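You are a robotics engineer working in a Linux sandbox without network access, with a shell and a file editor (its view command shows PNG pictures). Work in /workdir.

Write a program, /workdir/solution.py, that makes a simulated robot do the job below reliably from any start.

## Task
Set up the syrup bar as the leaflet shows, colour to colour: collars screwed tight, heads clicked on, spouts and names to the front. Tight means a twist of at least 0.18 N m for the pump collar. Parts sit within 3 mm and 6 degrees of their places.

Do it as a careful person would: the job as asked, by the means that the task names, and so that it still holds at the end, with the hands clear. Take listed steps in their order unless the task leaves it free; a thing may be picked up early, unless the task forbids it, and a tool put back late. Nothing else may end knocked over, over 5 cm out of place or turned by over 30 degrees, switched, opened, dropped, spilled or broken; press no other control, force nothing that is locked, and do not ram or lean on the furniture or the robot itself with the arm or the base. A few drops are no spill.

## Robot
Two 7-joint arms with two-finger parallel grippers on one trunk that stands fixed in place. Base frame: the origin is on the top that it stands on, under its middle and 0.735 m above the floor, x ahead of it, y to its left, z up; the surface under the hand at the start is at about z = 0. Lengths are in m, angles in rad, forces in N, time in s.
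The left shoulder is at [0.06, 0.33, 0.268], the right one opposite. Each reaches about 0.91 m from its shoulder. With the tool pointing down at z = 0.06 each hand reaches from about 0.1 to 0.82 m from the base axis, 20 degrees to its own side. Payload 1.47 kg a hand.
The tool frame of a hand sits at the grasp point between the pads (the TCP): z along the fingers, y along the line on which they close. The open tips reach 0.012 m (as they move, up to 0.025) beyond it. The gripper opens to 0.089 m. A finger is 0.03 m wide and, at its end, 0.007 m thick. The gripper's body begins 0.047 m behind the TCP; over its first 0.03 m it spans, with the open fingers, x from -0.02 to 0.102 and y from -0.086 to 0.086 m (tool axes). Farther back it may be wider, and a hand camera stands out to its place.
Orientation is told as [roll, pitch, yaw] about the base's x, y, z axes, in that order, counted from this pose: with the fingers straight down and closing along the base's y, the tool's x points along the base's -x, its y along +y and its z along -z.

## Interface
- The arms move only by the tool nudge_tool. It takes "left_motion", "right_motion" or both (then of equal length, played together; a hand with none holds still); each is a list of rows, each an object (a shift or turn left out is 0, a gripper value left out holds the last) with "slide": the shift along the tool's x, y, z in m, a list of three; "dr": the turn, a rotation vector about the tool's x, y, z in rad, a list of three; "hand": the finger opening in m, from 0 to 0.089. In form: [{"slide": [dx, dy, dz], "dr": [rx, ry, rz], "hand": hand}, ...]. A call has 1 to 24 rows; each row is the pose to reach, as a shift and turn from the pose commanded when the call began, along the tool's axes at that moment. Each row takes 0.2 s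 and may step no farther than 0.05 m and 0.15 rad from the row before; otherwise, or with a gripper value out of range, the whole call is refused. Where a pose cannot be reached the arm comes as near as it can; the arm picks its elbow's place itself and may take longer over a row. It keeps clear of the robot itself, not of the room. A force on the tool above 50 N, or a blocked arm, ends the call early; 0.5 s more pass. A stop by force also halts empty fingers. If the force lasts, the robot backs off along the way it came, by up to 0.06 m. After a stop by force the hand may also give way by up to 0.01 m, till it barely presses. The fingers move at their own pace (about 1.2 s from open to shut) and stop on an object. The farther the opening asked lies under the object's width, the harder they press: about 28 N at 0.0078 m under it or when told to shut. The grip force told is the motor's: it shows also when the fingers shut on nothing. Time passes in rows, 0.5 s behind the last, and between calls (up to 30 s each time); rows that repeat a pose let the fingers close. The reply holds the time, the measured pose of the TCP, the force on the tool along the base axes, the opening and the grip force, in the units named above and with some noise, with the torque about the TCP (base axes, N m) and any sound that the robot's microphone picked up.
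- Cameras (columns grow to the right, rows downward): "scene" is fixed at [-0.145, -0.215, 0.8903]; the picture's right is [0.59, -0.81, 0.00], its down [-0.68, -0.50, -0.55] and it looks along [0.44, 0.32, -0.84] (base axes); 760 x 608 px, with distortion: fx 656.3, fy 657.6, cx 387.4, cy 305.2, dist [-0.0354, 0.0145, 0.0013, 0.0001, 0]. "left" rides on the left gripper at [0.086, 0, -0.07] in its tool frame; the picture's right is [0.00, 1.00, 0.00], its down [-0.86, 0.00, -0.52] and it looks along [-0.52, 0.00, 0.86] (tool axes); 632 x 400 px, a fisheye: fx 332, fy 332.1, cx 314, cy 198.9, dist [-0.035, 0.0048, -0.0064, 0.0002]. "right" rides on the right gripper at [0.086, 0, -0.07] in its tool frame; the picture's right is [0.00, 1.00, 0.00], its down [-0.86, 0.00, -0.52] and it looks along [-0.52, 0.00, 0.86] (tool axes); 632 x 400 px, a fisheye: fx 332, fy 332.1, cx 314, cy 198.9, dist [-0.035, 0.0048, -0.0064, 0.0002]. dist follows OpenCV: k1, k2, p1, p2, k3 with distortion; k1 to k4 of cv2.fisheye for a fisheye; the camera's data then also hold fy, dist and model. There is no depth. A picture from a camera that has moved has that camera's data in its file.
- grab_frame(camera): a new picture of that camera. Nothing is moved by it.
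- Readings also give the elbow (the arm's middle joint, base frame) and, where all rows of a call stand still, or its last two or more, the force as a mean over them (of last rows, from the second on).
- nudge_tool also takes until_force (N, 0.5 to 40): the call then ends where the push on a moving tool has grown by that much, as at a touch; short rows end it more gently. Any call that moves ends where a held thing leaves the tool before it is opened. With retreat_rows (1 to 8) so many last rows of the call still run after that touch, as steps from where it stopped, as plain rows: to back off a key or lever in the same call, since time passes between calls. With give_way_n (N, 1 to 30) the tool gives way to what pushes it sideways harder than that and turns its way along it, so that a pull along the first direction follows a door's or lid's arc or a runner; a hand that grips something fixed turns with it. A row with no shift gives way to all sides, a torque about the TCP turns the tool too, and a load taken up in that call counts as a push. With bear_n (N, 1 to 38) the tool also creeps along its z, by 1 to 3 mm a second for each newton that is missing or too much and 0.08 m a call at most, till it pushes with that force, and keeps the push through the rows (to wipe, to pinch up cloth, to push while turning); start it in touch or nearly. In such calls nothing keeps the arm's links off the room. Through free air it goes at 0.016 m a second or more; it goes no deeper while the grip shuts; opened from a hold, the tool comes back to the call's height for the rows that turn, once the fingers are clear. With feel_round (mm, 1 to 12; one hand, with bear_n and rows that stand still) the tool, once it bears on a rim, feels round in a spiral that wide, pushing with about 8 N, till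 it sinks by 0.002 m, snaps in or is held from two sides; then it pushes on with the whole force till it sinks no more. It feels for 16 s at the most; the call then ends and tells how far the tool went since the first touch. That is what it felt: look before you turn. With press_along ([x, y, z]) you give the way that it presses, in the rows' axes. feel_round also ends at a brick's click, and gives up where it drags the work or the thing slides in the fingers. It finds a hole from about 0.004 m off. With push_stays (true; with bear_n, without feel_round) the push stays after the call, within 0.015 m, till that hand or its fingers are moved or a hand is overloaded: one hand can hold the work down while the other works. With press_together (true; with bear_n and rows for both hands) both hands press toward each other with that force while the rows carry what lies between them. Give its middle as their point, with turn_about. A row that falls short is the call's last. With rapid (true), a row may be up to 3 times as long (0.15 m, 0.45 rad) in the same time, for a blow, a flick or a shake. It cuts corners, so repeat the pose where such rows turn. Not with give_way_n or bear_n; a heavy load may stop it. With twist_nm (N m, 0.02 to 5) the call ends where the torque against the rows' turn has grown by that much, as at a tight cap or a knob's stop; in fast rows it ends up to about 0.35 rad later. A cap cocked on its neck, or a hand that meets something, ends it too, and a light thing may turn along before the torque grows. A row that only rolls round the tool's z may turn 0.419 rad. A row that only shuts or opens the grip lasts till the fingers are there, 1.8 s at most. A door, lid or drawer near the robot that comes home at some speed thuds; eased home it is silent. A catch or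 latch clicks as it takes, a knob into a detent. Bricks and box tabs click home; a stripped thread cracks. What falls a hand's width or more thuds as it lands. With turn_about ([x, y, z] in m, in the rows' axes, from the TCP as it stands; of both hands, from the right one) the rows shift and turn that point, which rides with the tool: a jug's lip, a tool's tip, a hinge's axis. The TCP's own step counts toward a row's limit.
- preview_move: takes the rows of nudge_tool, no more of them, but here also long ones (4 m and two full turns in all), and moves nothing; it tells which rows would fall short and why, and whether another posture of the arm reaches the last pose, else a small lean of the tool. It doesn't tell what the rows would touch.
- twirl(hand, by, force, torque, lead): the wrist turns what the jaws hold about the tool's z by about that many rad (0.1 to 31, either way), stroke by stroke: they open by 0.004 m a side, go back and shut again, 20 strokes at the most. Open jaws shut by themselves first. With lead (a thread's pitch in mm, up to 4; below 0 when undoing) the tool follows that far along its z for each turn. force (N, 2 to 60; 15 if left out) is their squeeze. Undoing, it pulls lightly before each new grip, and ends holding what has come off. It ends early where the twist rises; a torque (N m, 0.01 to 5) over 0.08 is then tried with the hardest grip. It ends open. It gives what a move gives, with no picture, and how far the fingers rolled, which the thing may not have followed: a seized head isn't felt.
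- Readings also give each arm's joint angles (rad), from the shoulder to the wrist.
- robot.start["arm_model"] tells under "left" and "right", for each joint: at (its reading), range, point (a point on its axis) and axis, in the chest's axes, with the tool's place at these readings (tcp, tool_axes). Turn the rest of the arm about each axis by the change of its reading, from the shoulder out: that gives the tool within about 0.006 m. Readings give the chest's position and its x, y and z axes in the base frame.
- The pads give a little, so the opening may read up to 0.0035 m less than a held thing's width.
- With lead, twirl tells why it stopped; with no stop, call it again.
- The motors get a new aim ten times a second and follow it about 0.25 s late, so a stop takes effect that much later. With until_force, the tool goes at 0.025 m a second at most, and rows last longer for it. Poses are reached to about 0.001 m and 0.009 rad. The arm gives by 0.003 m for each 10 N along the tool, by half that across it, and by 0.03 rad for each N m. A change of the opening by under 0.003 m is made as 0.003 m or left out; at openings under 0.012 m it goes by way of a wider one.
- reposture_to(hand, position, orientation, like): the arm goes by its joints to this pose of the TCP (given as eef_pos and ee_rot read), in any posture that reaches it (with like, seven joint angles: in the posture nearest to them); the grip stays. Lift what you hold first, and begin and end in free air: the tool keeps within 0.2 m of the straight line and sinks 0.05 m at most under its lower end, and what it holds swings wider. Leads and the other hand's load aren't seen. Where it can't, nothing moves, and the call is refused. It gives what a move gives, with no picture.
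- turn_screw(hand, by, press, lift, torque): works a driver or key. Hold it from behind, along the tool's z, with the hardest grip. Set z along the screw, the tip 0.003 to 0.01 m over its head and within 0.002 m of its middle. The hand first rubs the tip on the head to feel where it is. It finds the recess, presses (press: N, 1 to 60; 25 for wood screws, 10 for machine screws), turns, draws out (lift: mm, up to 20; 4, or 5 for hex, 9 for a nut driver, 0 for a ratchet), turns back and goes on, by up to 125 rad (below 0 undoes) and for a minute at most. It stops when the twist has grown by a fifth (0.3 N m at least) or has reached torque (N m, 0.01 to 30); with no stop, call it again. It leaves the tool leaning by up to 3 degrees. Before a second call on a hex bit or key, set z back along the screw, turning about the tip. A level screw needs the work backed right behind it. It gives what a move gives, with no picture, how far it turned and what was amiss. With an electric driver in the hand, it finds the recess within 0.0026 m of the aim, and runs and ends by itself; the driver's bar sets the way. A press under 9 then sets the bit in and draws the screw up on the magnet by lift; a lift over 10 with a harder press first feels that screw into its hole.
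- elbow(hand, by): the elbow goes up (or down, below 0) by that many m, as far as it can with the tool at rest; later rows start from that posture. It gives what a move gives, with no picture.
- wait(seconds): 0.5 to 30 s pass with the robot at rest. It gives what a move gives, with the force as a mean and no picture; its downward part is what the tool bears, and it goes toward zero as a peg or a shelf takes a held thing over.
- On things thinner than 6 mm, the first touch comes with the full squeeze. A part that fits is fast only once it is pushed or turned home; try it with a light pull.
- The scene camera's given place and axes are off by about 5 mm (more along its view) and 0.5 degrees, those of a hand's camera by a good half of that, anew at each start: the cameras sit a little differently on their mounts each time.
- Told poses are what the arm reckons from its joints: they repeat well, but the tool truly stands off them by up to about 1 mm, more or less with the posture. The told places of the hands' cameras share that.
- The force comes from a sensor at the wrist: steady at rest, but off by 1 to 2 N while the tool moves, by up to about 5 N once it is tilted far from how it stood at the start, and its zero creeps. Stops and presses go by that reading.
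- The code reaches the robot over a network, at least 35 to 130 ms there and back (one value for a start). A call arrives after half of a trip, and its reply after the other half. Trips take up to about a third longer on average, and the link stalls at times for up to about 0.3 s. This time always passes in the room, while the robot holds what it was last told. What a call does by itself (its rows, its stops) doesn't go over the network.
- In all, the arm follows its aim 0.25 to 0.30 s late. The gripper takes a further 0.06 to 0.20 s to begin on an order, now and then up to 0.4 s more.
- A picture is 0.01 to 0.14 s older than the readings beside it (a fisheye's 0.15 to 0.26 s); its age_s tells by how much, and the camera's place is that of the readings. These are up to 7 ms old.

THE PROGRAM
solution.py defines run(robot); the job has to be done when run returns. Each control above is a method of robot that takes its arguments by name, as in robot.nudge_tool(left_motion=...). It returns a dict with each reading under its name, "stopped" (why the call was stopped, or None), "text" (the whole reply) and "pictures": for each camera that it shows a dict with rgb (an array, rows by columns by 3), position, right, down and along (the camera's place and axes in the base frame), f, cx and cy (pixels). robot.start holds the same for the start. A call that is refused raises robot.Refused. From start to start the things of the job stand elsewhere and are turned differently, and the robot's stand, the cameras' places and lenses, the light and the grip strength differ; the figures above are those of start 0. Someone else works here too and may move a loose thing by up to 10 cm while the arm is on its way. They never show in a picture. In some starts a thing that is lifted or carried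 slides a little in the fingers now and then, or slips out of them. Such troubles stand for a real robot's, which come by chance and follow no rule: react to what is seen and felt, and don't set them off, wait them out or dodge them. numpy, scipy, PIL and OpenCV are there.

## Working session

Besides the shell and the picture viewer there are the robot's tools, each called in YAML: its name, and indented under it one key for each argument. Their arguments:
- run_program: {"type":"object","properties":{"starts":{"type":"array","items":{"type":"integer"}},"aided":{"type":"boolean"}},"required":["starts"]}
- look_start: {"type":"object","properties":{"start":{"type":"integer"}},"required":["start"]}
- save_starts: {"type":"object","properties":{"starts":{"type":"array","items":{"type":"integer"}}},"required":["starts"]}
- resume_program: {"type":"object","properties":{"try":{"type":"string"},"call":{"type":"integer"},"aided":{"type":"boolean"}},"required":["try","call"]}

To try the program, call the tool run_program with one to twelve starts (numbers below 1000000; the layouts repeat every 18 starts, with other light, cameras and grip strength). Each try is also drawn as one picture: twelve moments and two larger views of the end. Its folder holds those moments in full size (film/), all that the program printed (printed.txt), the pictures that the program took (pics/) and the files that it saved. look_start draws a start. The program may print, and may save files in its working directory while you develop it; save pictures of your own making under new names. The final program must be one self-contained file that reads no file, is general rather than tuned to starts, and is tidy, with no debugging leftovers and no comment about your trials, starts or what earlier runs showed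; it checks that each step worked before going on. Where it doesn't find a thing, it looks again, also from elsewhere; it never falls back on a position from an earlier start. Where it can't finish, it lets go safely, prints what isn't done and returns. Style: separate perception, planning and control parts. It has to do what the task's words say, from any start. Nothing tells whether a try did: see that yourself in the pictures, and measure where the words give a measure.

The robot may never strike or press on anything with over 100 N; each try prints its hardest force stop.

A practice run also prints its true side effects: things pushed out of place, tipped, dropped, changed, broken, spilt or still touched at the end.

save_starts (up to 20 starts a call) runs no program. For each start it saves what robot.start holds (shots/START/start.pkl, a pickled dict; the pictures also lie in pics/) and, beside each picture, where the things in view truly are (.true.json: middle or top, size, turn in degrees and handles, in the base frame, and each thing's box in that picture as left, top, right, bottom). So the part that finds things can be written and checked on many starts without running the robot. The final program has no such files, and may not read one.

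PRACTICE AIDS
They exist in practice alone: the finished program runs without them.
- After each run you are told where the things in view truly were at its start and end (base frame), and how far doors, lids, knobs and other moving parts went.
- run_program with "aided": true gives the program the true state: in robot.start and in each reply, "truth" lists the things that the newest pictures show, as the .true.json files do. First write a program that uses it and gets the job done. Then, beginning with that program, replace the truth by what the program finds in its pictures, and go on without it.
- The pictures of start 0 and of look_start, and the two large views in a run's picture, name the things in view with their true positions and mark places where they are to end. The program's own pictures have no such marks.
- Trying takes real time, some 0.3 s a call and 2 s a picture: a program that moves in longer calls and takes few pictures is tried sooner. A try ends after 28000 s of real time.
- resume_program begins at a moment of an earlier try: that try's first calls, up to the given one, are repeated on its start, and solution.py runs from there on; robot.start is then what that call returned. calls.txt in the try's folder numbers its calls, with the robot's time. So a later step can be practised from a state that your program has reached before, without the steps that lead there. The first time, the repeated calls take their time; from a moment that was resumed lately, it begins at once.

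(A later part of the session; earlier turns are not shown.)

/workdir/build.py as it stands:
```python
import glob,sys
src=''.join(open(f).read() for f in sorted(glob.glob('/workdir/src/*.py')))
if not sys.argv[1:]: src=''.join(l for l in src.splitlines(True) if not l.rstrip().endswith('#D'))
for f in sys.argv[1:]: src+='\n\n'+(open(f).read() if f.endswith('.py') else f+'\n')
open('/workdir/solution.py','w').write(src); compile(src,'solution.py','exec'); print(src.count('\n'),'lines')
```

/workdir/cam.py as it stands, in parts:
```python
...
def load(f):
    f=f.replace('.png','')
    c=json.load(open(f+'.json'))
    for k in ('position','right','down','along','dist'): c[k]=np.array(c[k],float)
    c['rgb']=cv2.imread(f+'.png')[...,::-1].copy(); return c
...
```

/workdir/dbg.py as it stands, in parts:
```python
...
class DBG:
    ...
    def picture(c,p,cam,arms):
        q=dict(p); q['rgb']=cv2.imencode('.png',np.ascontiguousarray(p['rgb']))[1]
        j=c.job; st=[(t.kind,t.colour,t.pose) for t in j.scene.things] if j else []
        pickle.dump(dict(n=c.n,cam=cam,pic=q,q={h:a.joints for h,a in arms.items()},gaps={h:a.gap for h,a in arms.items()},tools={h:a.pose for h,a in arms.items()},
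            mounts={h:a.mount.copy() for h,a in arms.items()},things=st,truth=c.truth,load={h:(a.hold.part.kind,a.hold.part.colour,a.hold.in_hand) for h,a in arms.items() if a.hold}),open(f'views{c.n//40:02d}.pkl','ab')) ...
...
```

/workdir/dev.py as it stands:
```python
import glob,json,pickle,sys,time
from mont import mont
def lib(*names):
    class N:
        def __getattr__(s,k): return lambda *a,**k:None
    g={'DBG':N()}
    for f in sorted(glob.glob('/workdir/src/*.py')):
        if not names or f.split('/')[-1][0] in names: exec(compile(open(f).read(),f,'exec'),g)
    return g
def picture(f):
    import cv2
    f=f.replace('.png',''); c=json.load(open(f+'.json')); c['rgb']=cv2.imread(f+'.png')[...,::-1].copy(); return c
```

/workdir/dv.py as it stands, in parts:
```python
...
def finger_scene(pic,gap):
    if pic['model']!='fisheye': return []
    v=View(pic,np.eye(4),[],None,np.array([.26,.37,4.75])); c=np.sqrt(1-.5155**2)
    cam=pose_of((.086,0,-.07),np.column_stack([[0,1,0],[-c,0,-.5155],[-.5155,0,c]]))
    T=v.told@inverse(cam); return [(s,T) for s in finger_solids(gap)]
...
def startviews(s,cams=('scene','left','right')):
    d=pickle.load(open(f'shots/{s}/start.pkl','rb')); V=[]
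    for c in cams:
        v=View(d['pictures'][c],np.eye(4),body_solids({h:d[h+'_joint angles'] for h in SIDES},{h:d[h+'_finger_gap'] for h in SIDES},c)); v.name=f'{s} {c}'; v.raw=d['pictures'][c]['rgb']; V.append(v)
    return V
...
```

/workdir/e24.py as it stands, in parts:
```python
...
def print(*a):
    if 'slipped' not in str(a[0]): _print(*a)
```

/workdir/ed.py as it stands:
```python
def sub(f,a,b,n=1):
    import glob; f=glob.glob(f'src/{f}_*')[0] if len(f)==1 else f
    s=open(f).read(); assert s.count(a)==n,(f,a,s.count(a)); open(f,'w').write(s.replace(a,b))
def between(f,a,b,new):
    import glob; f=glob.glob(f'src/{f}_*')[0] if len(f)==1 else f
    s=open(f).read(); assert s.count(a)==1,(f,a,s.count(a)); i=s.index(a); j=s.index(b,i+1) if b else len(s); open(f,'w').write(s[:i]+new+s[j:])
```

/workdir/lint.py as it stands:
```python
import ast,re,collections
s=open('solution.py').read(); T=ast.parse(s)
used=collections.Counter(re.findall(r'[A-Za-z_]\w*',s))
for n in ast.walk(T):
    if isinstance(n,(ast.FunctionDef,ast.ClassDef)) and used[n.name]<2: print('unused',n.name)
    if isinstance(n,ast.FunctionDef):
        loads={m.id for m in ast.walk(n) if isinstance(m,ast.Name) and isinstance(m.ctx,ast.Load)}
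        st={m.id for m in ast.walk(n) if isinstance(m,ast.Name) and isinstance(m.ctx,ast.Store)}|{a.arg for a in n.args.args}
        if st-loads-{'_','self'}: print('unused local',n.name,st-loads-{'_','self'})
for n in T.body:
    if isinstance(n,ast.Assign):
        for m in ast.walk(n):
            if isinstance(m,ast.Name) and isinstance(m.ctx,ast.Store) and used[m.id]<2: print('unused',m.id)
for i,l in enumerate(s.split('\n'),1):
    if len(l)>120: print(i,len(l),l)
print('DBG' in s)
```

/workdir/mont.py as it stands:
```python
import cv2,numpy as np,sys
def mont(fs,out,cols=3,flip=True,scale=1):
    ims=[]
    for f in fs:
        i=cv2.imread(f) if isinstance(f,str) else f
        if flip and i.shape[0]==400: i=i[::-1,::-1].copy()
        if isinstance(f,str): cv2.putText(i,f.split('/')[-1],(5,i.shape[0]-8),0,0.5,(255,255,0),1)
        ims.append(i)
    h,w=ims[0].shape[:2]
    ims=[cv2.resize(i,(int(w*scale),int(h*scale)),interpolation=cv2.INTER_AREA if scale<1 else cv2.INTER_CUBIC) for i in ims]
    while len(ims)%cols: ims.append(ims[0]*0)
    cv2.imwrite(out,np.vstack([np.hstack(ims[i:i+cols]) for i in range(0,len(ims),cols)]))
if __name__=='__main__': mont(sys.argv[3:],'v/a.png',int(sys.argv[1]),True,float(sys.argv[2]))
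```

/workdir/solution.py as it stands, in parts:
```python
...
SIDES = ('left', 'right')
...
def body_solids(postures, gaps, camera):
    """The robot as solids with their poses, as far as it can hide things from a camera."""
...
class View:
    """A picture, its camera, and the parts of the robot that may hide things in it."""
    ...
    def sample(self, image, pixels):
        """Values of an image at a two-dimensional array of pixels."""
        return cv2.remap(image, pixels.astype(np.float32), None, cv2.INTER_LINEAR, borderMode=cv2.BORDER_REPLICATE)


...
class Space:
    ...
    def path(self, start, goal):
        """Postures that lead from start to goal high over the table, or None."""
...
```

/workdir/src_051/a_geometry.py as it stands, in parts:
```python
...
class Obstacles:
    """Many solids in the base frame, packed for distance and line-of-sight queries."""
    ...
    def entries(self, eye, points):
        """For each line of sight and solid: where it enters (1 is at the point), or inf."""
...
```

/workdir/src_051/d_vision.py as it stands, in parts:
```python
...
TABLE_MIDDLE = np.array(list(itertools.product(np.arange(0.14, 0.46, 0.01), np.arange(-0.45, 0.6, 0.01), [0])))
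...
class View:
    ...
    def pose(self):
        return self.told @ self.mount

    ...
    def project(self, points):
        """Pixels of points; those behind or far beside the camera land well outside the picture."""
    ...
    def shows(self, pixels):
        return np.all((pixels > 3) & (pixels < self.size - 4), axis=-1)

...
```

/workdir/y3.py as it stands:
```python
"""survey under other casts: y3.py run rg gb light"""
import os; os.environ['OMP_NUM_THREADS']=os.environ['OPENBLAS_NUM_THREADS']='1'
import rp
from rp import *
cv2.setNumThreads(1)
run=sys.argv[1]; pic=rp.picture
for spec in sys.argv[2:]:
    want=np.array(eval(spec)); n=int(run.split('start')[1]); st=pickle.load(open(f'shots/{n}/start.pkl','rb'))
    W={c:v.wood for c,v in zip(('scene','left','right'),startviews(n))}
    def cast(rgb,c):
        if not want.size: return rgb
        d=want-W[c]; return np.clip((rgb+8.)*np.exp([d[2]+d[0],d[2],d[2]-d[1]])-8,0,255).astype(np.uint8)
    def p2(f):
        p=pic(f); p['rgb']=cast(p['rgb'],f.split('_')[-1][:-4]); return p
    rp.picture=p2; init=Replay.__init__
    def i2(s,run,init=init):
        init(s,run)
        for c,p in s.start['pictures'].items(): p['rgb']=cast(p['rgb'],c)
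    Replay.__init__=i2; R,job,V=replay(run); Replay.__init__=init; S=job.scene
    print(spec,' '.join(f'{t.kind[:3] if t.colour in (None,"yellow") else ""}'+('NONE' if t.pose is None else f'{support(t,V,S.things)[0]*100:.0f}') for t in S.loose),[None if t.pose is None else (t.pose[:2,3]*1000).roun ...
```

run_program:
  starts: [280,282,283,284,285,286,287,288,289,290,291,292]

```text
start 280: the program ran to its end; ended at 1232 s after 614 calls; force stops 0; side effects: none; picture: runs/051_start280/film.png
truly, at the start (base frame, m): syrup caddy middle [0.328, 0.317, 0.02], turned 180.0 degrees; yellow syrup bottle middle [0.162, 0.457, 0.061], turned -175.0 degrees; yellow syrup pump middle [0.349, 0.431, 0.088], turned -99.0 degrees; yellow name card middle [0.467, -0.092, 0.028], turned -89.0 degrees; red syrup bottle middle [0.172, 0.629, 0.061], turned -72.0 degrees; red syrup pump middle [0.368, 0.553, 0.088], turned -99.0 degrees; red name card middle [0.469, -0.172, 0.028], turned -89.0 degrees; green syrup bottle middle [0.434, 0.134, 0.061], turned 50.0 degrees; green syrup pump middle [0.359, 0.492, 0.088], turned -99.0 degrees; green name card middle [0.466, -0.012, 0.028], turned -89.0 degrees; pump collar middle [0.162, 0.162, 0.009], turned -55.0 degrees; yellow pump head middle [0.272, -0.061, 0.012], turned 12.0 degrees; pump collar middle [0.236, 0.054, 0.009], turned -92.0 degrees; red pump head middle [0.348, 0.081, 0.012], turned -79.0 degrees; pump collar middle [0.181, -0.048, 0.009], turned -70.0 degrees; green pump head middle [0.346, 0.016, 0.012], turned -77.0 degrees
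truly, at the end (base frame, m): syrup caddy middle [0.328, 0.317, 0.02], turned 180.0 degrees; yellow syrup bottle middle [0.408, 0.298, 0.075], turned 91.0 degrees; yellow syrup pump middle [0.408, 0.298, 0.104], turned -131.0 degrees; yellow name card middle [0.408, 0.354, 0.047], turned 180.0 degrees; red syrup bottle middle [0.328, 0.299, 0.075], turned -179.0 degrees; red syrup pump middle [0.328, 0.299, 0.104], turned -132.0 degrees; red name card middle [0.329, 0.355, 0.047], turned 180.0 degrees; green syrup bottle middle [0.248, 0.299, 0.075], turned 0.0 degrees; green syrup pump middle [0.249, 0.299, 0.104], turned -154.0 degrees; green name card middle [0.249, 0.354, 0.047], turned 180.0 degrees; pump collar middle [0.328, 0.299, 0.132], turned -2.0 degrees; yellow pump head middle [0.408, 0.313, 0.181], turned 180.0 degrees; pump collar middle [0.248, 0.299, 0.132], turned -43.0 degrees; red pump head middle [0.328, 0.315, 0.18], turned -180.0 degrees; pump collar middle [0.408, 0.298, 0.132], turned 7.0 degrees; green pump head middle [0.249, 0.315, 0.18], turned -179.0 degrees
Trouble: not where it was: green collar
The syrup bar is set up.

start 282: the program ran to its end; ended at 1375 s after 740 calls; force stops 0; side effects: none; picture: runs/051_start282/film.png
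truly, at the start (base frame, m): syrup caddy middle [0.322, 0.123, 0.02], turned -79.0 degrees; yellow syrup bottle middle [0.138, 0.088, 0.061], turned -113.0 degrees; yellow syrup pump middle [0.341, 0.36, 0.088], turned -101.0 degrees; yellow name card middle [0.389, -0.143, 0.028], turned -93.0 degrees; red syrup bottle middle [0.111, 0.198, 0.061], turned -52.0 degrees; red syrup pump middle [0.364, 0.482, 0.088], turned -101.0 degrees; red name card middle [0.385, -0.223, 0.028], turned -93.0 degrees; green syrup bottle middle [0.227, 0.312, 0.061], turned 49.0 degrees; green syrup pump middle [0.352, 0.421, 0.088], turned -101.0 degrees; green name card middle [0.394, -0.064, 0.028], turned -93.0 degrees; pump collar middle [0.192, -0.032, 0.009], turned -109.0 degrees; yellow pump head middle [0.184, -0.118, 0.012], turned -90.0 degrees; pump collar middle [0.084, -0.064, 0.009], turned -84.0 degrees; red pump head middle [0.265, -0.079, 0.012], turned -42.0 degrees; pump collar middle [0.073, -0.131, 0.009], turned -52.0 degrees; green pump head middle [0.261, -0.177, 0.012], turned -111.0 degrees
truly, at the end (base frame, m): syrup caddy middle [0.322, 0.123, 0.02], turned -79.0 degrees; yellow syrup bottle middle [0.325, 0.204, 0.075], turned -78.0 degrees; yellow syrup pump middle [0.326, 0.204, 0.104], turned -121.0 degrees; yellow name card middle [0.271, 0.194, 0.047], turned -79.0 degrees; red syrup bottle middle [0.34, 0.125, 0.075], turned -79.0 degrees; red syrup pump middle [0.34, 0.125, 0.104], turned -176.0 degrees; red name card middle [0.286, 0.116, 0.047], turned -79.0 degrees; green syrup bottle middle [0.355, 0.047, 0.075], turned 102.0 degrees; green syrup pump middle [0.355, 0.047, 0.104], turned -94.0 degrees; green name card middle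 [0.299, 0.037, 0.047], turned -79.0 degrees; pump collar middle [0.325, 0.204, 0.132], turned -80.0 degrees; yellow pump head middle [0.31, 0.201, 0.18], turned -80.0 degrees; pump collar middle [0.355, 0.047, 0.132], turned -83.0 degrees; red pump head middle [0.324, 0.122, 0.18], turned -80.0 degrees; pump collar middle [0.34, 0.125, 0.132], turned 7.0 degrees; green pump head middle [0.34, 0.044, 0.181], turned -80.0 degrees
Trouble: the green bottle seems to have slipped in the fingers
Trouble: the green pump seems to have slipped in the fingers
Trouble: the right arm was stopped: stopped (right hand): the held thing left the tool; the commanded pose is now the measured one
Trouble: the yellow card is not between the fingers
The syrup bar is set up.

start 283: the program ran to its end; ended at 1178 s after 597 calls; force stops 0; side effects: none; picture: runs/051_start283/film.png
truly, at the start (base frame, m): syrup caddy middle [0.32, 0.038, 0.02], turned 9.0 degrees; yellow syrup bottle middle [0.173, 0.236, 0.061], turned 159.0 degrees; yellow syrup pump middle [0.401, 0.267, 0.088], turned -110.0 degrees; yellow name card middle [0.419, -0.199, 0.028], turned -91.0 degrees; red syrup bottle middle [0.558, 0.338, 0.061], turned 87.0 degrees; red syrup pump middle [0.443, 0.384, 0.088], turned -110.0 degrees; red name card middle [0.417, -0.279, 0.028], turned -91.0 degrees; green syrup bottle middle [0.37, 0.178, 0.061], turned 133.0 degrees; green syrup pump middle [0.422, 0.325, 0.088], turned -110.0 degrees; green name card middle [0.421, -0.119, 0.028], turned -91.0 degrees; pump collar middle [0.123, 0.013, 0.009], turned -95.0 degrees; yellow pump head middle [0.348, -0.262, 0.012], turned -106.0 degrees; pump collar middle [0.183, -0.165,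 0.009], turned -128.0 degrees; red pump head middle [0.352, -0.099, 0.012], turned -94.0 degrees; pump collar middle [0.201, -0.293, 0.009], turned -131.0 degrees; green pump head middle [0.239, -0.096, 0.012], turned -65.0 degrees
truly, at the end (base frame, m): syrup caddy middle [0.32, 0.038, 0.02], turned 9.0 degrees; yellow syrup bottle middle [0.238, 0.044, 0.075], turned -170.0 degrees; yellow syrup pump middle [0.238, 0.043, 0.104], turned -155.0 degrees; yellow name card middle [0.247, -0.011, 0.047], turned 9.0 degrees; red syrup bottle middle [0.317, 0.056, 0.075], turned 100.0 degrees; red syrup pump middle [0.318, 0.056, 0.104], turned -156.0 degrees; red name card middle [0.326, 0.0, 0.047], turned 9.0 degrees; green syrup bottle middle [0.396, 0.068, 0.075], turned 99.0 degrees; green syrup pump middle [0.397, 0.068, 0.104], turned -132.0 degrees; green name card middle [0.405, 0.012, 0.047], turned 9.0 degrees; pump collar middle [0.238, 0.044, 0.132], turned -121.0 degrees; yellow pump head middle [0.241, 0.028, 0.18], turned 10.0 degrees; pump collar middle [0.396, 0.068, 0.132], turned -100.0 degrees; red pump head middle [0.32, 0.04, 0.18], turned 9.0 degrees; pump collar middle [0.317, 0.056, 0.132], turned -164.0 degrees; green pump head middle [0.399, 0.052, 0.18], turned 8.0 degrees
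Trouble: not where it was: green head
The syrup bar is set up.

start 284: the program ran to its end; ended at 1148 s after 583 calls; force stops 0; side effects: none; picture: runs/051_start284/film.png
truly, at the start (base frame, m): syrup caddy middle [0.313, 0.18, 0.02], turned 126.0 degrees; yellow syrup bottle middle [0.223, 0.363, 0.061], turned -1.0 degrees; yellow syrup pump middle [0.368, 0.392, 0.088], turned -85.0 degrees; yellow name card middle [0.421, -0.127, 0.028], turned -87.0 degrees; red syrup bottle middle [0.119, 0.173, 0.061], turned -153.0 degrees; red syrup pump middle [0.357, 0.516, 0.088], turned -85.0 degrees; red name card middle [0.425, -0.207, 0.028], turned -87.0 degrees; green syrup bottle middle [0.271, 0.586, 0.061], turned 128.0 degrees; green syrup pump middle [0.362, 0.454, 0.088], turned -85.0 degrees; green name card middle [0.418, -0.047, 0.028], turned -87.0 degrees; pump collar middle [0.118, 0.09, 0.009], turned -101.0 degrees; yellow pump head middle [0.348, -0.164, 0.012], turned 127.0 degrees; pump collar middle [0.203, -0.091, 0.009], turned -75.0 degrees; red pump head middle [0.181, -0.012, 0.012], turned -170.0 degrees; pump collar middle [0.271, -0.208, 0.009], turned -118.0 degrees; green pump head middle [0.276, -0.059, 0.012], turned -67.0 degrees
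truly, at the end (base frame, m): syrup caddy middle [0.274, 0.16, 0.02], turned 126.0 degrees; yellow syrup bottle middle [0.307, 0.085, 0.075], turned -143.0 degrees; yellow syrup pump middle [0.307, 0.086, 0.104], turned -137.0 degrees; yellow name card middle [0.351, 0.117, 0.047], turned 126.0 degrees; red syrup bottle middle [0.26, 0.148, 0.075], turned -144.0 degrees; red syrup pump middle [0.261, 0.148, 0.104], turned -166.0 degrees; red name card middle [0.305, 0.182, 0.047], turned 126.0 degrees; green syrup bottle middle [0.213, 0.213, 0.075], turned 37.0 degrees; green syrup pump middle [0.213, 0.214, 0.104], turned -133.0 degrees; green name card middle [0.257, 0.247, 0.047], turned 126.0 degrees; pump collar middle [0.26, 0.148, 0.132], turned -171.0 degrees; yellow pump head middle [0.32, 0.095, 0.18], turned 126.0 degrees; pump collar middle [0.213, 0.213, 0.132], turned -108.0 degrees; red pump head middle [0.273, 0.158, 0.181], turned 127.0 degrees; pump collar middle [0.307, 0.085, 0.132], turned -119.0 degrees; green pump head middle [0.225, 0.223, 0.18], turned 126.0 degrees
The syrup bar is set up.

start 285: the program ran to its end; ended at 1275 s after 690 calls; force stops 0; side effects: none; picture: runs/051_start285/film.png
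truly, at the start (base frame, m): syrup caddy middle [0.319, 0.216, 0.02], turned -18.0 degrees; yellow syrup bottle middle [0.263, 0.367, 0.061], turned -1.0 degrees; yellow syrup pump middle [0.353, 0.416, 0.088], turned -90.0 degrees; yellow name card middle [0.448, -0.033, 0.028], turned -78.0 degrees; red syrup bottle middle [0.2, 0.541, 0.061], turned -102.0 degrees; red syrup pump middle [0.352, 0.54, 0.088], turned -90.0 degrees; red name card middle [0.464, -0.111, 0.028], turned -78.0 degrees; green syrup bottle middle [0.412, 0.627, 0.061], turned 28.0 degrees; green syrup pump middle [0.352, 0.478, 0.088], turned -90.0 degrees; green name card middle [0.432, 0.045, 0.028], turned -78.0 degrees; pump collar middle [0.224, 0.026, 0.009], turned -77.0 degrees; yellow pump head middle [0.263, -0.049, 0.012], turned -67.0 degrees; pump collar middle [0.116, 0.032, 0.009], turned -86.0 degrees; red pump head middle [0.324, 0.068, 0.012], turned -94.0 degrees; pump collar middle [0.16, -0.11, 0.009], turned -59.0 degrees; green pump head middle [0.356, -0.055, 0.012], turned -109.0 degrees
truly, at the end (base frame, m): syrup caddy middle [0.319, 0.216, 0.02], turned -18.0 degrees; yellow syrup bottle middle [0.25, 0.257, 0.075], turned -18.0 degrees; yellow syrup pump middle [0.249, 0.258, 0.104], turned -137.0 degrees; yellow name card middle [0.231, 0.204, 0.047], turned -18.0 degrees; red syrup bottle middle [0.325, 0.233, 0.075], turned 72.0 degrees; red syrup pump middle [0.325, 0.233, 0.104], turned -136.0 degrees; red name card middle [0.308, 0.179, 0.047], turned -18.0 degrees; green syrup bottle middle [0.401, 0.208, 0.075], turned -18.0 degrees; green syrup pump middle [0.402, 0.208, 0.104], turned -137.0 degrees; green name card middle [0.385, 0.156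, 0.047], turned -18.0 degrees; pump collar middle [0.401, 0.208, 0.132], turned -44.0 degrees; yellow pump head middle [0.245, 0.243, 0.18], turned -18.0 degrees; pump collar middle [0.25, 0.257, 0.132], turned -147.0 degrees; red pump head middle [0.32, 0.218, 0.18], turned -18.0 degrees; pump collar middle [0.325, 0.233, 0.132], turned 2.0 degrees; green pump head middle [0.396, 0.193, 0.18], turned -19.0 degrees
Trouble: the left hand did not get through: stopped in row 6 (left hand): the held thing left the tool; the commanded pose is now the measured one
Trouble: the red bottle has left the fingers
Trouble: the yellow pump seems to have slipped in the fingers
The syrup bar is set up.

start 286: the program ran to its end; ended at 1223 s after 611 calls; force stops 0; side effects: none; picture: runs/051_start286/film.png
truly, at the start (base frame, m): syrup caddy middle [0.347, 0.163, 0.02], turned -88.0 degrees; yellow syrup bottle middle [0.318, 0.468, 0.061], turned -37.0 degrees; yellow syrup pump middle [0.429, 0.349, 0.088], turned -120.0 degrees; yellow name card middle [0.428, -0.124, 0.028], turned -103.0 degrees; red syrup bottle middle [0.233, 0.477, 0.061], turned -43.0 degrees; red syrup pump middle [0.491, 0.456, 0.088], turned -120.0 degrees; red name card middle [0.41, -0.202, 0.028], turned -103.0 degrees; green syrup bottle middle [0.205, 0.201, 0.061], turned -159.0 degrees; green syrup pump middle [0.46, 0.402, 0.088], turned -120.0 degrees; green name card middle [0.445, -0.046, 0.028], turned -103.0 degrees; pump collar middle [0.163, 0.014, 0.009], turned -69.0 degrees; yellow pump head middle [0.293, -0.159, 0.012], turned -75.0 degrees; pump collar middle [0.17, -0.052, 0.009], turned -10.0 degrees; red pump head middle [0.331, -0.031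, 0.012], turned -115.0 degrees; pump collar middle [0.214, -0.192, 0.009], turned -121.0 degrees; green pump head middle [0.235, -0.073, 0.012], turned -119.0 degrees
truly, at the end (base frame, m): syrup caddy middle [0.347, 0.163, 0.02], turned -88.0 degrees; yellow syrup bottle middle [0.362, 0.244, 0.075], turned -87.0 degrees; yellow syrup pump middle [0.363, 0.243, 0.104], turned -157.0 degrees; yellow name card middle [0.308, 0.243, 0.047], turned -88.0 degrees; red syrup bottle middle [0.365, 0.164, 0.075], turned -178.0 degrees; red syrup pump middle [0.366, 0.163, 0.104], turned -177.0 degrees; red name card middle [0.308, 0.163, 0.047], turned -88.0 degrees; green syrup bottle middle [0.367, 0.084, 0.075], turned -177.0 degrees; green syrup pump middle [0.368, 0.084, 0.104], turned -163.0 degrees; green name card middle [0.311, 0.083, 0.047], turned -88.0 degrees; pump collar middle [0.362, 0.244, 0.132], turned -81.0 degrees; yellow pump head middle [0.347, 0.243, 0.18], turned -89.0 degrees; pump collar middle [0.365, 0.164, 0.132], turned 14.0 degrees; red pump head middle [0.35, 0.163, 0.18], turned -89.0 degrees; pump collar middle [0.367, 0.084, 0.132], turned -96.0 degrees; green pump head middle [0.352, 0.084, 0.18], turned -89.0 degrees
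Trouble: not where it was: green head
Trouble: the yellow card seems to have slipped in the fingers
The syrup bar is set up.

start 287: the program ran to its end; ended at 1435 s after 780 calls; force stops 0; side effects: none; picture: runs/051_start287/film.png
truly, at the start (base frame, m): syrup caddy middle [0.313, 0.19, 0.02], turned 173.0 degrees; yellow syrup bottle middle [0.156, 0.506, 0.061], turned 29.0 degrees; yellow syrup pump middle [0.386, 0.464, 0.088], turned -86.0 degrees; yellow name card middle [0.435, -0.099, 0.028], turned -85.0 degrees; red syrup bottle middle [0.564, 0.444, 0.061], turned -3.0 degrees; red syrup pump middle [0.377, 0.588, 0.088], turned -86.0 degrees; red name card middle [0.443, -0.179, 0.028], turned -85.0 degrees; green syrup bottle middle [0.397, 0.316, 0.061], turned 96.0 degrees; green syrup pump middle [0.382, 0.526, 0.088], turned -86.0 degrees; green name card middle [0.428, -0.02, 0.028], turned -85.0 degrees; pump collar middle [0.222, 0.046, 0.009], turned 155.0 degrees; yellow pump head middle [0.277, -0.029, 0.012], turned -111.0 degrees; pump collar middle [0.133, 0.025, 0.009], turned 173.0 degrees; red pump head middle [0.414, 0.061, 0.012], turned -107.0 degrees; pump collar middle [0.183, -0.074, 0.009], turned -73.0 degrees; green pump head middle [0.3, 0.036, 0.012], turned -103.0 degrees
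truly, at the end (base frame, m): syrup caddy middle [0.314, 0.189, 0.02], turned 162.0 degrees; yellow syrup bottle middle [0.385, 0.147, 0.075], turned -18.0 degrees; yellow syrup pump middle [0.385, 0.147, 0.104], turned -76.0 degrees; yellow name card middle [0.402, 0.199, 0.047], turned 162.0 degrees; red syrup bottle middle [0.308, 0.172, 0.075], turned -107.0 degrees; red syrup pump middle [0.308, 0.172, 0.104], turned -123.0 degrees; red name card middle [0.326, 0.226, 0.047], turned 162.0 degrees; green syrup bottle middle [0.233, 0.197, 0.075], turned 73.0 degrees; green syrup pump middle [0.233, 0.197, 0.104], turned 168.0 degrees; green name card middle [0.249, 0.25, 0.047], turned 161.0 degrees; pump collar middle [0.233, 0.197, 0.132], turned 129.0 degrees; yellow pump head middle [0.39, 0.162, 0.18], turned 161.0 degrees; pump collar middle [0.385, 0.147, 0.132], turned 151.0 degrees; red pump head middle [0.313, 0.187, 0.18], turned 162.0 degrees; pump collar middle [0.308, 0.172, 0.132], turned -65.0 degrees; green pump head middle [0.238, 0.212, 0.18], turned 162.0 degrees
Trouble: the yellow pump seems to have slipped in the fingers
Trouble: not where it was: red collar
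Trouble: the yellow card seems to have slipped in the fingers
Trouble: the left hand did not get through: stopped in row 5 (left hand): the held thing left the tool; the commanded pose is now the measured one
The syrup bar is set up.

start 288: the program ran to its end; ended at 1248 s after 637 calls; force stops 0; side effects: none; picture: runs/051_start288/film.png
truly, at the start (base frame, m): syrup caddy middle [0.276, 0.207, 0.02], turned 170.0 degrees; yellow syrup bottle middle [0.182, 0.338, 0.061], turned 73.0 degrees; yellow syrup pump middle [0.493, 0.362, 0.088], turned -88.0 degrees; yellow name card middle [0.436, -0.086, 0.028], turned -86.0 degrees; red syrup bottle middle [0.254, 0.513, 0.061], turned 59.0 degrees; red syrup pump middle [0.489, 0.486, 0.088], turned -88.0 degrees; red name card middle [0.441, -0.166, 0.028], turned -86.0 degrees; green syrup bottle middle [0.32, 0.335, 0.061], turned 160.0 degrees; green syrup pump middle [0.491, 0.424, 0.088], turned -88.0 degrees; green name card middle [0.431, -0.006, 0.028], turned -86.0 degrees; pump collar middle [0.238, 0.072, 0.009], turned -92.0 degrees; yellow pump head middle [0.338, -0.161, 0.012], turned -68.0 degrees; pump collar middle [0.173, -0.076, 0.009], turned 101.0 degrees; red pump head middle [0.354, 0.066, 0.012], turned 37.0 degrees; pump collar middle [0.205, -0.183, 0.009], turned -81.0 degrees; green pump head middle [0.314, -0.032, 0.012], turned -76.0 degrees
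truly, at the end (base frame, m): syrup caddy middle [0.317, 0.205, 0.02], turned 169.0 degrees; yellow syrup bottle middle [0.392, 0.172, 0.075], turned 80.0 degrees; yellow syrup pump middle [0.392, 0.172, 0.104], turned -39.0 degrees; yellow name card middle [0.402, 0.228, 0.047], turned 170.0 degrees; red syrup bottle middle [0.314, 0.187, 0.075], turned -9.0 degrees; red syrup pump middle [0.314, 0.186, 0.104], turned -159.0 degrees; red name card middle [0.324, 0.242, 0.047], turned 169.0 degrees; green syrup bottle middle [0.235, 0.201, 0.075], turned 171.0 degrees; green syrup pump middle [0.235, 0.201, 0.104], turned -125.0 degrees; green name card middle [0.246, 0.256, 0.047], turned 169.0 degrees; pump collar middle [0.392, 0.172, 0.132], turned -19.0 degrees; yellow pump head middle [0.395, 0.188, 0.18], turned 170.0 degrees; pump collar middle [0.314, 0.187, 0.132], turned 114.0 degrees; red pump head middle [0.316, 0.202, 0.18], turned 170.0 degrees; pump collar middle [0.235, 0.201, 0.132], turned -12.0 degrees; green pump head middle [0.237, 0.217, 0.18], turned 170.0 degrees
Trouble: the yellow pump seems to have slipped in the fingers
Trouble: not where it was: yellow collar
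Trouble: the red card seems to have slipped in the fingers
The syrup bar is set up.

start 289: the program ran to its end; ended at 1162 s after 586 calls; force stops 0; side effects: none; picture: runs/051_start289/film.png
truly, at the start (base frame, m): syrup caddy middle [0.326, 0.101, 0.02], turned -90.0 degrees; yellow syrup bottle middle [0.203, 0.105, 0.061], turned 69.0 degrees; yellow syrup pump middle [0.436, 0.286, 0.088], turned -93.0 degrees; yellow name card middle [0.448, -0.2, 0.028], turned -88.0 degrees; red syrup bottle middle [0.302, 0.54, 0.061], turned -64.0 degrees; red syrup pump middle [0.442, 0.409, 0.088], turned -93.0 degrees; red name card middle [0.451, -0.28, 0.028], turned -88.0 degrees; green syrup bottle middle [0.174, 0.267, 0.061], turned -148.0 degrees; green syrup pump middle [0.439, 0.348, 0.088], turned -93.0 degrees; green name card middle [0.445, -0.12, 0.028], turned -88.0 degrees; pump collar middle [0.136, -0.044, 0.009], turned 57.0 degrees; yellow pump head middle [0.238, -0.156, 0.012], turned -43.0 degrees; pump collar middle [0.127, -0.144, 0.009], turned -92.0 degrees; red pump head middle [0.215, -0.086, 0.012], turned -115.0 degrees; pump collar middle [0.145, -0.246, 0.009], turned -105.0 degrees; green pump head middle [0.362, -0.191, 0.012], turned -81.0 degrees
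truly, at the end (base frame, m): syrup caddy middle [0.326, 0.101, 0.02], turned -90.0 degrees; yellow syrup bottle middle [0.344, 0.18, 0.075], turned 0.0 degrees; yellow syrup pump middle [0.345, 0.18, 0.104], turned -114.0 degrees; yellow name card middle [0.29, 0.181, 0.047], turned -90.0 degrees; red syrup bottle middle [0.345, 0.1, 0.075], turned -90.0 degrees; red syrup pump middle [0.345, 0.1, 0.104], turned -121.0 degrees; red name card middle [0.288, 0.1, 0.047], turned -90.0 degrees; green syrup bottle middle [0.345, 0.022, 0.075], turned -180.0 degrees; green syrup pump middle [0.346, 0.022, 0.104], turned -124.0 degrees; green name card middle [0.288, 0.02, 0.047], turned -90.0 degrees; pump collar middle [0.344, 0.18, 0.132], turned 79.0 degrees; yellow pump head middle [0.329, 0.18, 0.18], turned -91.0 degrees; pump collar middle [0.345, 0.1, 0.132], turned -43.0 degrees; red pump head middle [0.329, 0.101, 0.18], turned -90.0 degrees; pump collar middle [0.345, 0.022, 0.132], turned 95.0 degrees; green pump head middle [0.33, 0.022, 0.18], turned -89.0 degrees
The syrup bar is set up.

start 290: the program ran to its end; ended at 1202 s after 613 calls; force stops 0; side effects: none; picture: runs/051_start290/film.png
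truly, at the start (base frame, m): syrup caddy middle [0.338, 0.053, 0.02], turned -177.0 degrees; yellow syrup bottle middle [0.155, 0.143, 0.061], turned 3.0 degrees; yellow syrup pump middle [0.293, 0.206, 0.088], turned -57.0 degrees; yellow name card middle [0.465, -0.197, 0.028], turned -91.0 degrees; red syrup bottle middle [0.273, 0.535, 0.061], turned -171.0 degrees; red syrup pump middle [0.225, 0.31, 0.088], turned -57.0 degrees; red name card middle [0.463, -0.277, 0.028], turned -91.0 degrees; green syrup bottle middle [0.142, 0.018, 0.061], turned -22.0 degrees; green syrup pump middle [0.259, 0.258, 0.088], turned -57.0 degrees; green name card middle [0.467, -0.117, 0.028], turned -91.0 degrees; pump collar middle [0.169, -0.054, 0.009], turned -76.0 degrees; yellow pump head middle [0.345, -0.265, 0.012], turned 36.0 degrees; pump collar middle [0.239, -0.087, 0.009], turned -91.0 degrees; red pump head middle [0.315, -0.061, 0.012], turned -85.0 degrees; pump collar middle [0.164, -0.158, 0.009], turned -84.0 degrees; green pump head middle [0.316, -0.183, 0.012], turned -82.0 degrees
truly, at the end (base frame, m): syrup caddy middle [0.338, 0.053, 0.02], turned -177.0 degrees; yellow syrup bottle middle [0.42, 0.04, 0.075], turned -86.0 degrees; yellow syrup pump middle [0.42, 0.04, 0.104], turned -85.0 degrees; yellow name card middle [0.416, 0.095, 0.047], turned -177.0 degrees; red syrup bottle middle [0.34, 0.035, 0.075], turned 92.0 degrees; red syrup pump middle [0.34, 0.035, 0.104], turned -175.0 degrees; green syrup bottle middle [0.26, 0.032, 0.075], turned 3.0 degrees; green syrup pump middle [0.259, 0.031, 0.104], turned -26.0 degrees; pump collar middle [0.42, 0.04, 0.132], turned -52.0 degrees; yellow pump head middle [0.419, 0.055,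 0.18], turned -178.0 degrees; pump collar middle [0.26, 0.032, 0.132], turned -97.0 degrees; red pump head middle [0.339, 0.051, 0.18], turned -177.0 degrees; pump collar middle [0.34, 0.035, 0.132], turned -65.0 degrees; green pump head middle [0.259, 0.047, 0.18], turned -178.0 degrees; pump rack middle [0.259, 0.258, 0.06], turned -57.0 degrees; leaflet middle [0.584, 0.106, 0.133], turned -84.0 degrees
Trouble: the red pump seems to have slipped in the fingers
The syrup bar is set up.

start 291: the program ran to its end; ended at 1289 s after 655 calls; force stops 0; side effects: none; picture: runs/051_start291/film.png
truly, at the start (base frame, m): syrup caddy middle [0.417, 0.164, 0.02], turned -82.0 degrees; yellow syrup bottle middle [0.196, 0.308, 0.061], turned -9.0 degrees; yellow syrup pump middle [0.401, 0.359, 0.088], turned -110.0 degrees; yellow name card middle [0.423, -0.155, 0.028], turned -96.0 degrees; red syrup bottle middle [0.278, 0.512, 0.061], turned -34.0 degrees; red syrup pump middle [0.444, 0.476, 0.088], turned -110.0 degrees; red name card middle [0.415, -0.234, 0.028], turned -96.0 degrees; green syrup bottle middle [0.211, 0.151, 0.061], turned 81.0 degrees; green syrup pump middle [0.423, 0.417, 0.088], turned -110.0 degrees; green name card middle [0.432, -0.075, 0.028], turned -96.0 degrees; pump collar middle [0.243, 0.015, 0.009], turned -16.0 degrees; yellow pump head middle [0.28, -0.096, 0.012], turned -21.0 degrees; pump collar middle [0.17, -0.027, 0.009], turned 99.0 degrees; red pump head middle [0.331, -0.029, 0.012], turned -108.0 degrees; pump collar middle [0.16, -0.149, 0.009], turned -104.0 degrees; green pump head middle [0.351, -0.103, 0.012], turned -82.0 degrees
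truly, at the end (base frame, m): syrup caddy middle [0.417, 0.164, 0.02], turned -82.0 degrees; yellow syrup bottle middle [0.424, 0.246, 0.075], turned -81.0 degrees; yellow syrup pump middle [0.425, 0.246, 0.104], turned -132.0 degrees; yellow name card middle [0.369, 0.238, 0.047], turned -81.0 degrees; red syrup bottle middle [0.436, 0.166, 0.075], turned -81.0 degrees; red syrup pump middle [0.436, 0.166, 0.104], turned -100.0 degrees; red name card middle [0.38, 0.159, 0.047], turned -82.0 degrees; green syrup bottle middle [0.447, 0.087, 0.075], turned 9.0 degrees; green syrup pump middle [0.448, 0.086, 0.104], turned -100.0 degrees; green name card middle [0.391, 0.079, 0.047], turned -81.0 degrees; pump collar middle [0.447, 0.087, 0.132], turned 12.0 degrees; yellow pump head middle [0.409, 0.244, 0.18], turned -83.0 degrees; pump collar middle [0.424, 0.246, 0.132], turned 128.0 degrees; red pump head middle [0.42, 0.164, 0.18], turned -83.0 degrees; pump collar middle [0.436, 0.166, 0.132], turned -74.0 degrees; green pump head middle [0.432, 0.085, 0.18], turned -84.0 degrees
Trouble: the red pump seems to have slipped in the fingers
Trouble: not where it was: red collar
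Trouble: the green card does not sit well
Trouble: not where it was: green card
Trouble: the green card seems to have slipped in the fingers
The syrup bar is set up.

start 292: the program ran to its end; ended at 1176 s after 615 calls; force stops 0; side effects: none; picture: runs/051_start292/film.png
truly, at the start (base frame, m): syrup caddy middle [0.285, 0.177, 0.02], turned -132.0 degrees; yellow syrup bottle middle [0.422, 0.602, 0.061], turned 156.0 degrees; yellow syrup pump middle [0.409, 0.351, 0.088], turned -88.0 degrees; yellow name card middle [0.447, -0.113, 0.028], turned -105.0 degrees; red syrup bottle middle [0.619, 0.404, 0.061], turned -95.0 degrees; red syrup pump middle [0.404, 0.475, 0.088], turned -88.0 degrees; red name card middle [0.427, -0.19, 0.028], turned -105.0 degrees; green syrup bottle middle [0.189, 0.397, 0.061], turned -146.0 degrees; green syrup pump middle [0.406, 0.413, 0.088], turned -88.0 degrees; green name card middle [0.467, -0.035, 0.028], turned -105.0 degrees; pump collar middle [0.244, -0.021, 0.009], turned 81.0 degrees; yellow pump head middle [0.301, -0.204, 0.012], turned -92.0 degrees; pump collar middle [0.163, -0.042, 0.009], turned 33.0 degrees; red pump head middle [0.315, -0.035, 0.012], turned -98.0 degrees; pump collar middle [0.18, -0.113, 0.009], turned -60.0 degrees; green pump head middle [0.348, -0.12, 0.012], turned -60.0 degrees
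truly, at the end (base frame, m): syrup caddy middle [0.301, 0.14, 0.02], turned -119.0 degrees; yellow syrup bottle middle [0.355, 0.201, 0.075], turned 63.0 degrees; yellow syrup pump middle [0.355, 0.201, 0.104], turned -114.0 degrees; yellow name card middle [0.308, 0.228, 0.047], turned -119.0 degrees; red syrup bottle middle [0.317, 0.131, 0.075], turned 62.0 degrees; red syrup pump middle [0.317, 0.131, 0.104], turned -138.0 degrees; red name card middle [0.268, 0.159, 0.047], turned -119.0 degrees; green syrup bottle middle [0.278, 0.062, 0.075], turned 61.0 degrees; green syrup pump middle [0.278, 0.062, 0.104], turned -174.0 degrees; green name card middle [0.229, 0.089, 0.047], turned -119.0 degrees; pump collar middle [0.317, 0.131, 0.132], turned 126.0 degrees; yellow pump head middle [0.341, 0.209, 0.18], turned -119.0 degrees; pump collar middle [0.355, 0.201, 0.132], turned 53.0 degrees; red pump head middle [0.303, 0.139, 0.18], turned -120.0 degrees; pump collar middle [0.278, 0.062, 0.132], turned -65.0 degrees; green pump head middle [0.264, 0.07, 0.18], turned -120.0 degrees
  return _methods._mean(a, axis=axis, dtype=dtype,
  ret = um.true_divide(
Trouble: the spout of the yellow head is not to the front
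The syrup bar is set up.
```

save_starts:
  starts: [292]

```text
shots/292: start.pkl, pics/000_scene.true.json, pics/000_right.true.json, pics/000_left.true.json
```

```bash
cd /workdir && diff solution.py solution_051.txt && echo same; python3 - <<'EOF'
import glob,os
from mont import mont
fs=[]
for r in ('051_start290','048_start275'):
    P=sorted(glob.glob(f'runs/{r}/pics/*.png'),key=lambda f:int(os.path.basename(f).split('_')[0])); fs+=P[-5:-2]
print(fs); mont(fs,'v/b.png',3,True,.75)
EOF
```

```text
same
['runs/051_start290/pics/631_right.png', 'runs/051_start290/pics/642_left.png', 'runs/051_start290/pics/648_left.png', 'runs/048_start275/pics/646_left.png', 'runs/048_start275/pics/650_left.png', 'runs/048_start275/pics/656_left.png']
```

View /workdir/v/b.png

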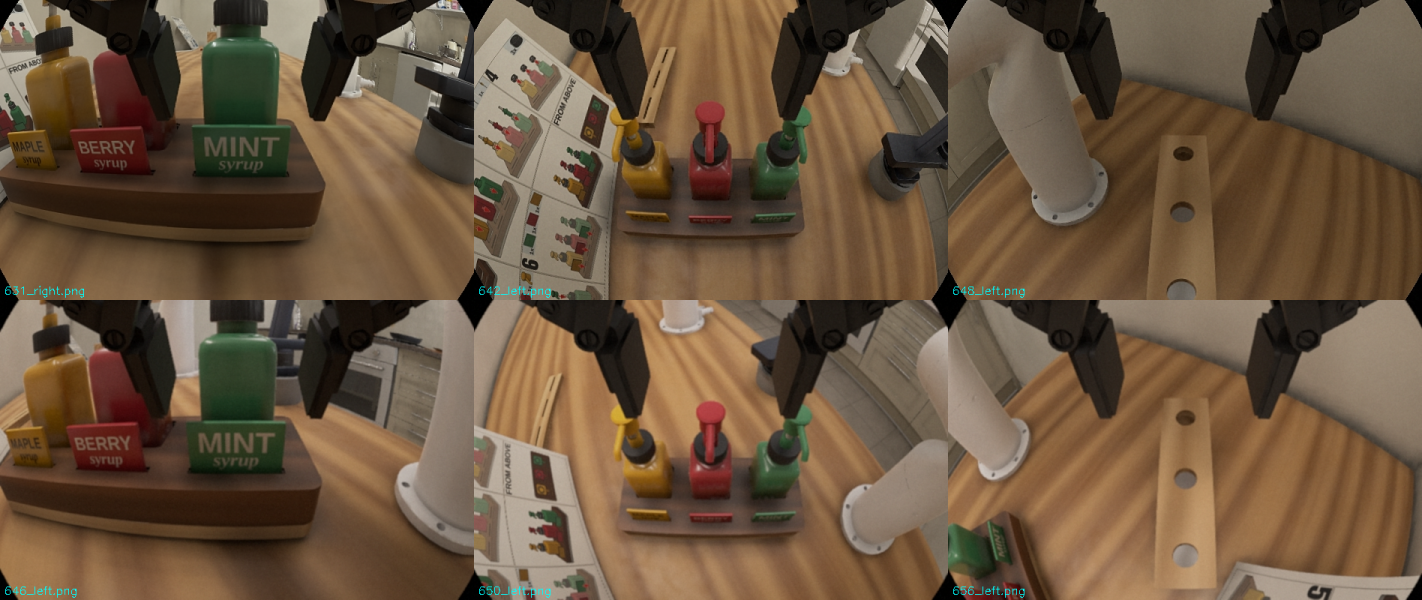

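```bash
cd /workdir && cat > y5.py <<'EOF'
from dv import *
import warnings; warnings.simplefilter('ignore')
R=[]
for d in sorted(glob.glob('shots/*'),key=lambda d:int(d[6:])):
    s=int(d[6:]); row=[]
    for v in startviews(s):
        px=v.project(TABLE_MIDDLE); E=Obstacles(v.robot_solids).entries(v.pose[:3,3],TABLE_MIDDLE); clear=np.all(E>1,axis=1)
        row.append((int(v.shows(px).sum()),int((clear&v.shows(px)).sum())))
        if s==292: print(v.name,v.pose[:3,3].round(3).tolist(),v.wood,row[-1],'blockers',[(int(k),int(n)) for k,n in enumerate((E<=1).sum(0)) if n>1500])
    R.append((s,row))
for c in range(3): print(sorted((r[c][1],s) for s,r in R)[:8],len(R))
EOF
python3 y5.py
```

```text
292 scene [-0.092, 0.02, 0.791] [nan nan nan] (3360, 0) blockers [(3, 3360)]
292 left [0.29, 0.099, 0.391] [0.26 0.38 4.72] (2273, 2273) blockers []
292 right [0.344, -0.172, 0.36] [0.29 0.39 4.81] (1231, 1231) blockers []
[(0, 292), (2179, 8), (2259, 10), (2341, 17), (2404, 4), (2522, 12), (2548, 14), (2643, 11)] 20
[(1029, 14), (1040, 5), (1040, 13), (1049, 9), (1341, 3), (1364, 12), (1376, 6), (1416, 17)] 20
[(1017, 13), (1052, 2), (1079, 16), (1153, 10), (1173, 17), (1180, 4), (1231, 292), (1234, 12)] 20
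```

```bash
cd /workdir && cat > y6.py <<'EOF'
from dv import *
import warnings; warnings.simplefilter('error',RuntimeWarning)
seen={}
for d in sorted(glob.glob('runs/*_start*'))+glob.glob('shots/*'):
    s=int(d.split('start')[-1].split('/')[-1])
    if s not in seen and os.path.exists(d+'/pics/000_left.png') and os.path.exists(d+'/pics/000_scene.png'): seen[s]=d
R={}
for s,d in seen.items():
    for c in ('scene','left','right'):
        p=picture(f'{d}/pics/000_{c}.png'); v=View(p,np.eye(4),finger_scene(p,.089) or body_solids({h:np.zeros(7) for h in SIDES},{h:.08 for h in SIDES},'scene')[:3])
        R[s,c]=v.wood,int(v.shows(v.project(TABLE_MIDDLE)).sum())
pickle.dump(R,open(sys.argv[1],'wb'))
EOF
python3 y6.py /tmp/w0.pkl && python3 - <<'EOF'
from ed import *
between('d','''        clear = np.all(Obstacles(self.robot_solids).entries(self.pose[:3, 3], TABLE_MIDDLE)''','''
    @staticmethod
    def commonest_tone''','''        return np.median(self.sample(tones, pixels[None])[0, self.shows(pixels)], axis=0)
''')
EOF
python3 y6.py /tmp/w1.pkl && python3 - <<'EOF'
import pickle,numpy as np
A,B=(pickle.load(open(f'/tmp/w{i}.pkl','rb')) for i in (0,1))
print(len(A),'pictures; fewest table points',min(b[1] for b in B.values()))
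for k in sorted(A,key=lambda k:-np.abs(A[k][0]-B[k][0]).max())[:4]+[(280,'left'),(292,'scene')]: print(k,A[k][0].round(3),B[k][0].round(3))
EOF
python3 build.py && python3 lint.py; diff solution.py solution_051.txt; cp solution.py solution_052.txt; cp -r src src_052
(python3 -W error::RuntimeWarning y3.py 048_start280 '[]' '[.11,.2,4.3]') & (python3 -W error::RuntimeWarning y3.py 051_start292 '[]' '[.45,.55,5.0]'); wait
```

```text
480 pictures; fewest table points 425
(126, 'scene') [0.25  0.389 4.541] [0.25  0.389 4.541]
(126, 'left') [0.265 0.389 4.576] [0.265 0.389 4.576]
(126, 'right') [0.271 0.393 4.666] [0.271 0.393 4.666]
(127, 'scene') [0.232 0.312 4.611] [0.232 0.312 4.611]
(280, 'left') [0.43  0.517 4.908] [0.43  0.517 4.908]
(292, 'scene') [0.249 0.341 4.58 ] [0.249 0.341 4.58 ]
2467 lines
unused __str__
False
492c492,493
<         return np.median(self.sample(tones, pixels[None])[0, self.shows(pixels)], axis=0)
---
>         clear = np.all(Obstacles(self.robot_solids).entries(self.pose[:3, 3], TABLE_MIDDLE) > 1, axis=1)
>         return np.median(self.sample(tones, pixels[None])[0, clear & self.shows(pixels)], axis=0)
[] cad66 bot61 83 65 car52 56 59 hea68 82 87 pum54 85 86 col87 86 78 [[521.0, 189.0], [360.0, 492.0], [467.0, -92.0], [752.0, 20.0], [-21.0, 804.0], None]
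[] cad71 bot87 86 79 car83 75 80 hea80 87 87 pum68 90 87 col92 89 91 [[527.0, 147.0], [406.0, 412.0], [448.0, -113.0], [730.0, -51.0], [54.0, 770.0], None]
[.11,.2,4.3] cad66 bot65 87 61 car54 57 56 hea69 84 77 pum61 85 85 col87 87 78 [[521.0, 189.0], [360.0, 492.0], [467.0, -92.0], [752.0, 20.0], [-21.0, 804.0], None]
[.45,.55,5.0] cad72 bot86 85 79 car74 71 80 hea78 84 88 pum58 88 84 col93 89 91 [[527.0, 147.0], [406.0, 412.0], [448.0, -113.0], [730.0, -51.0], [54.0, 770.0], None]
```

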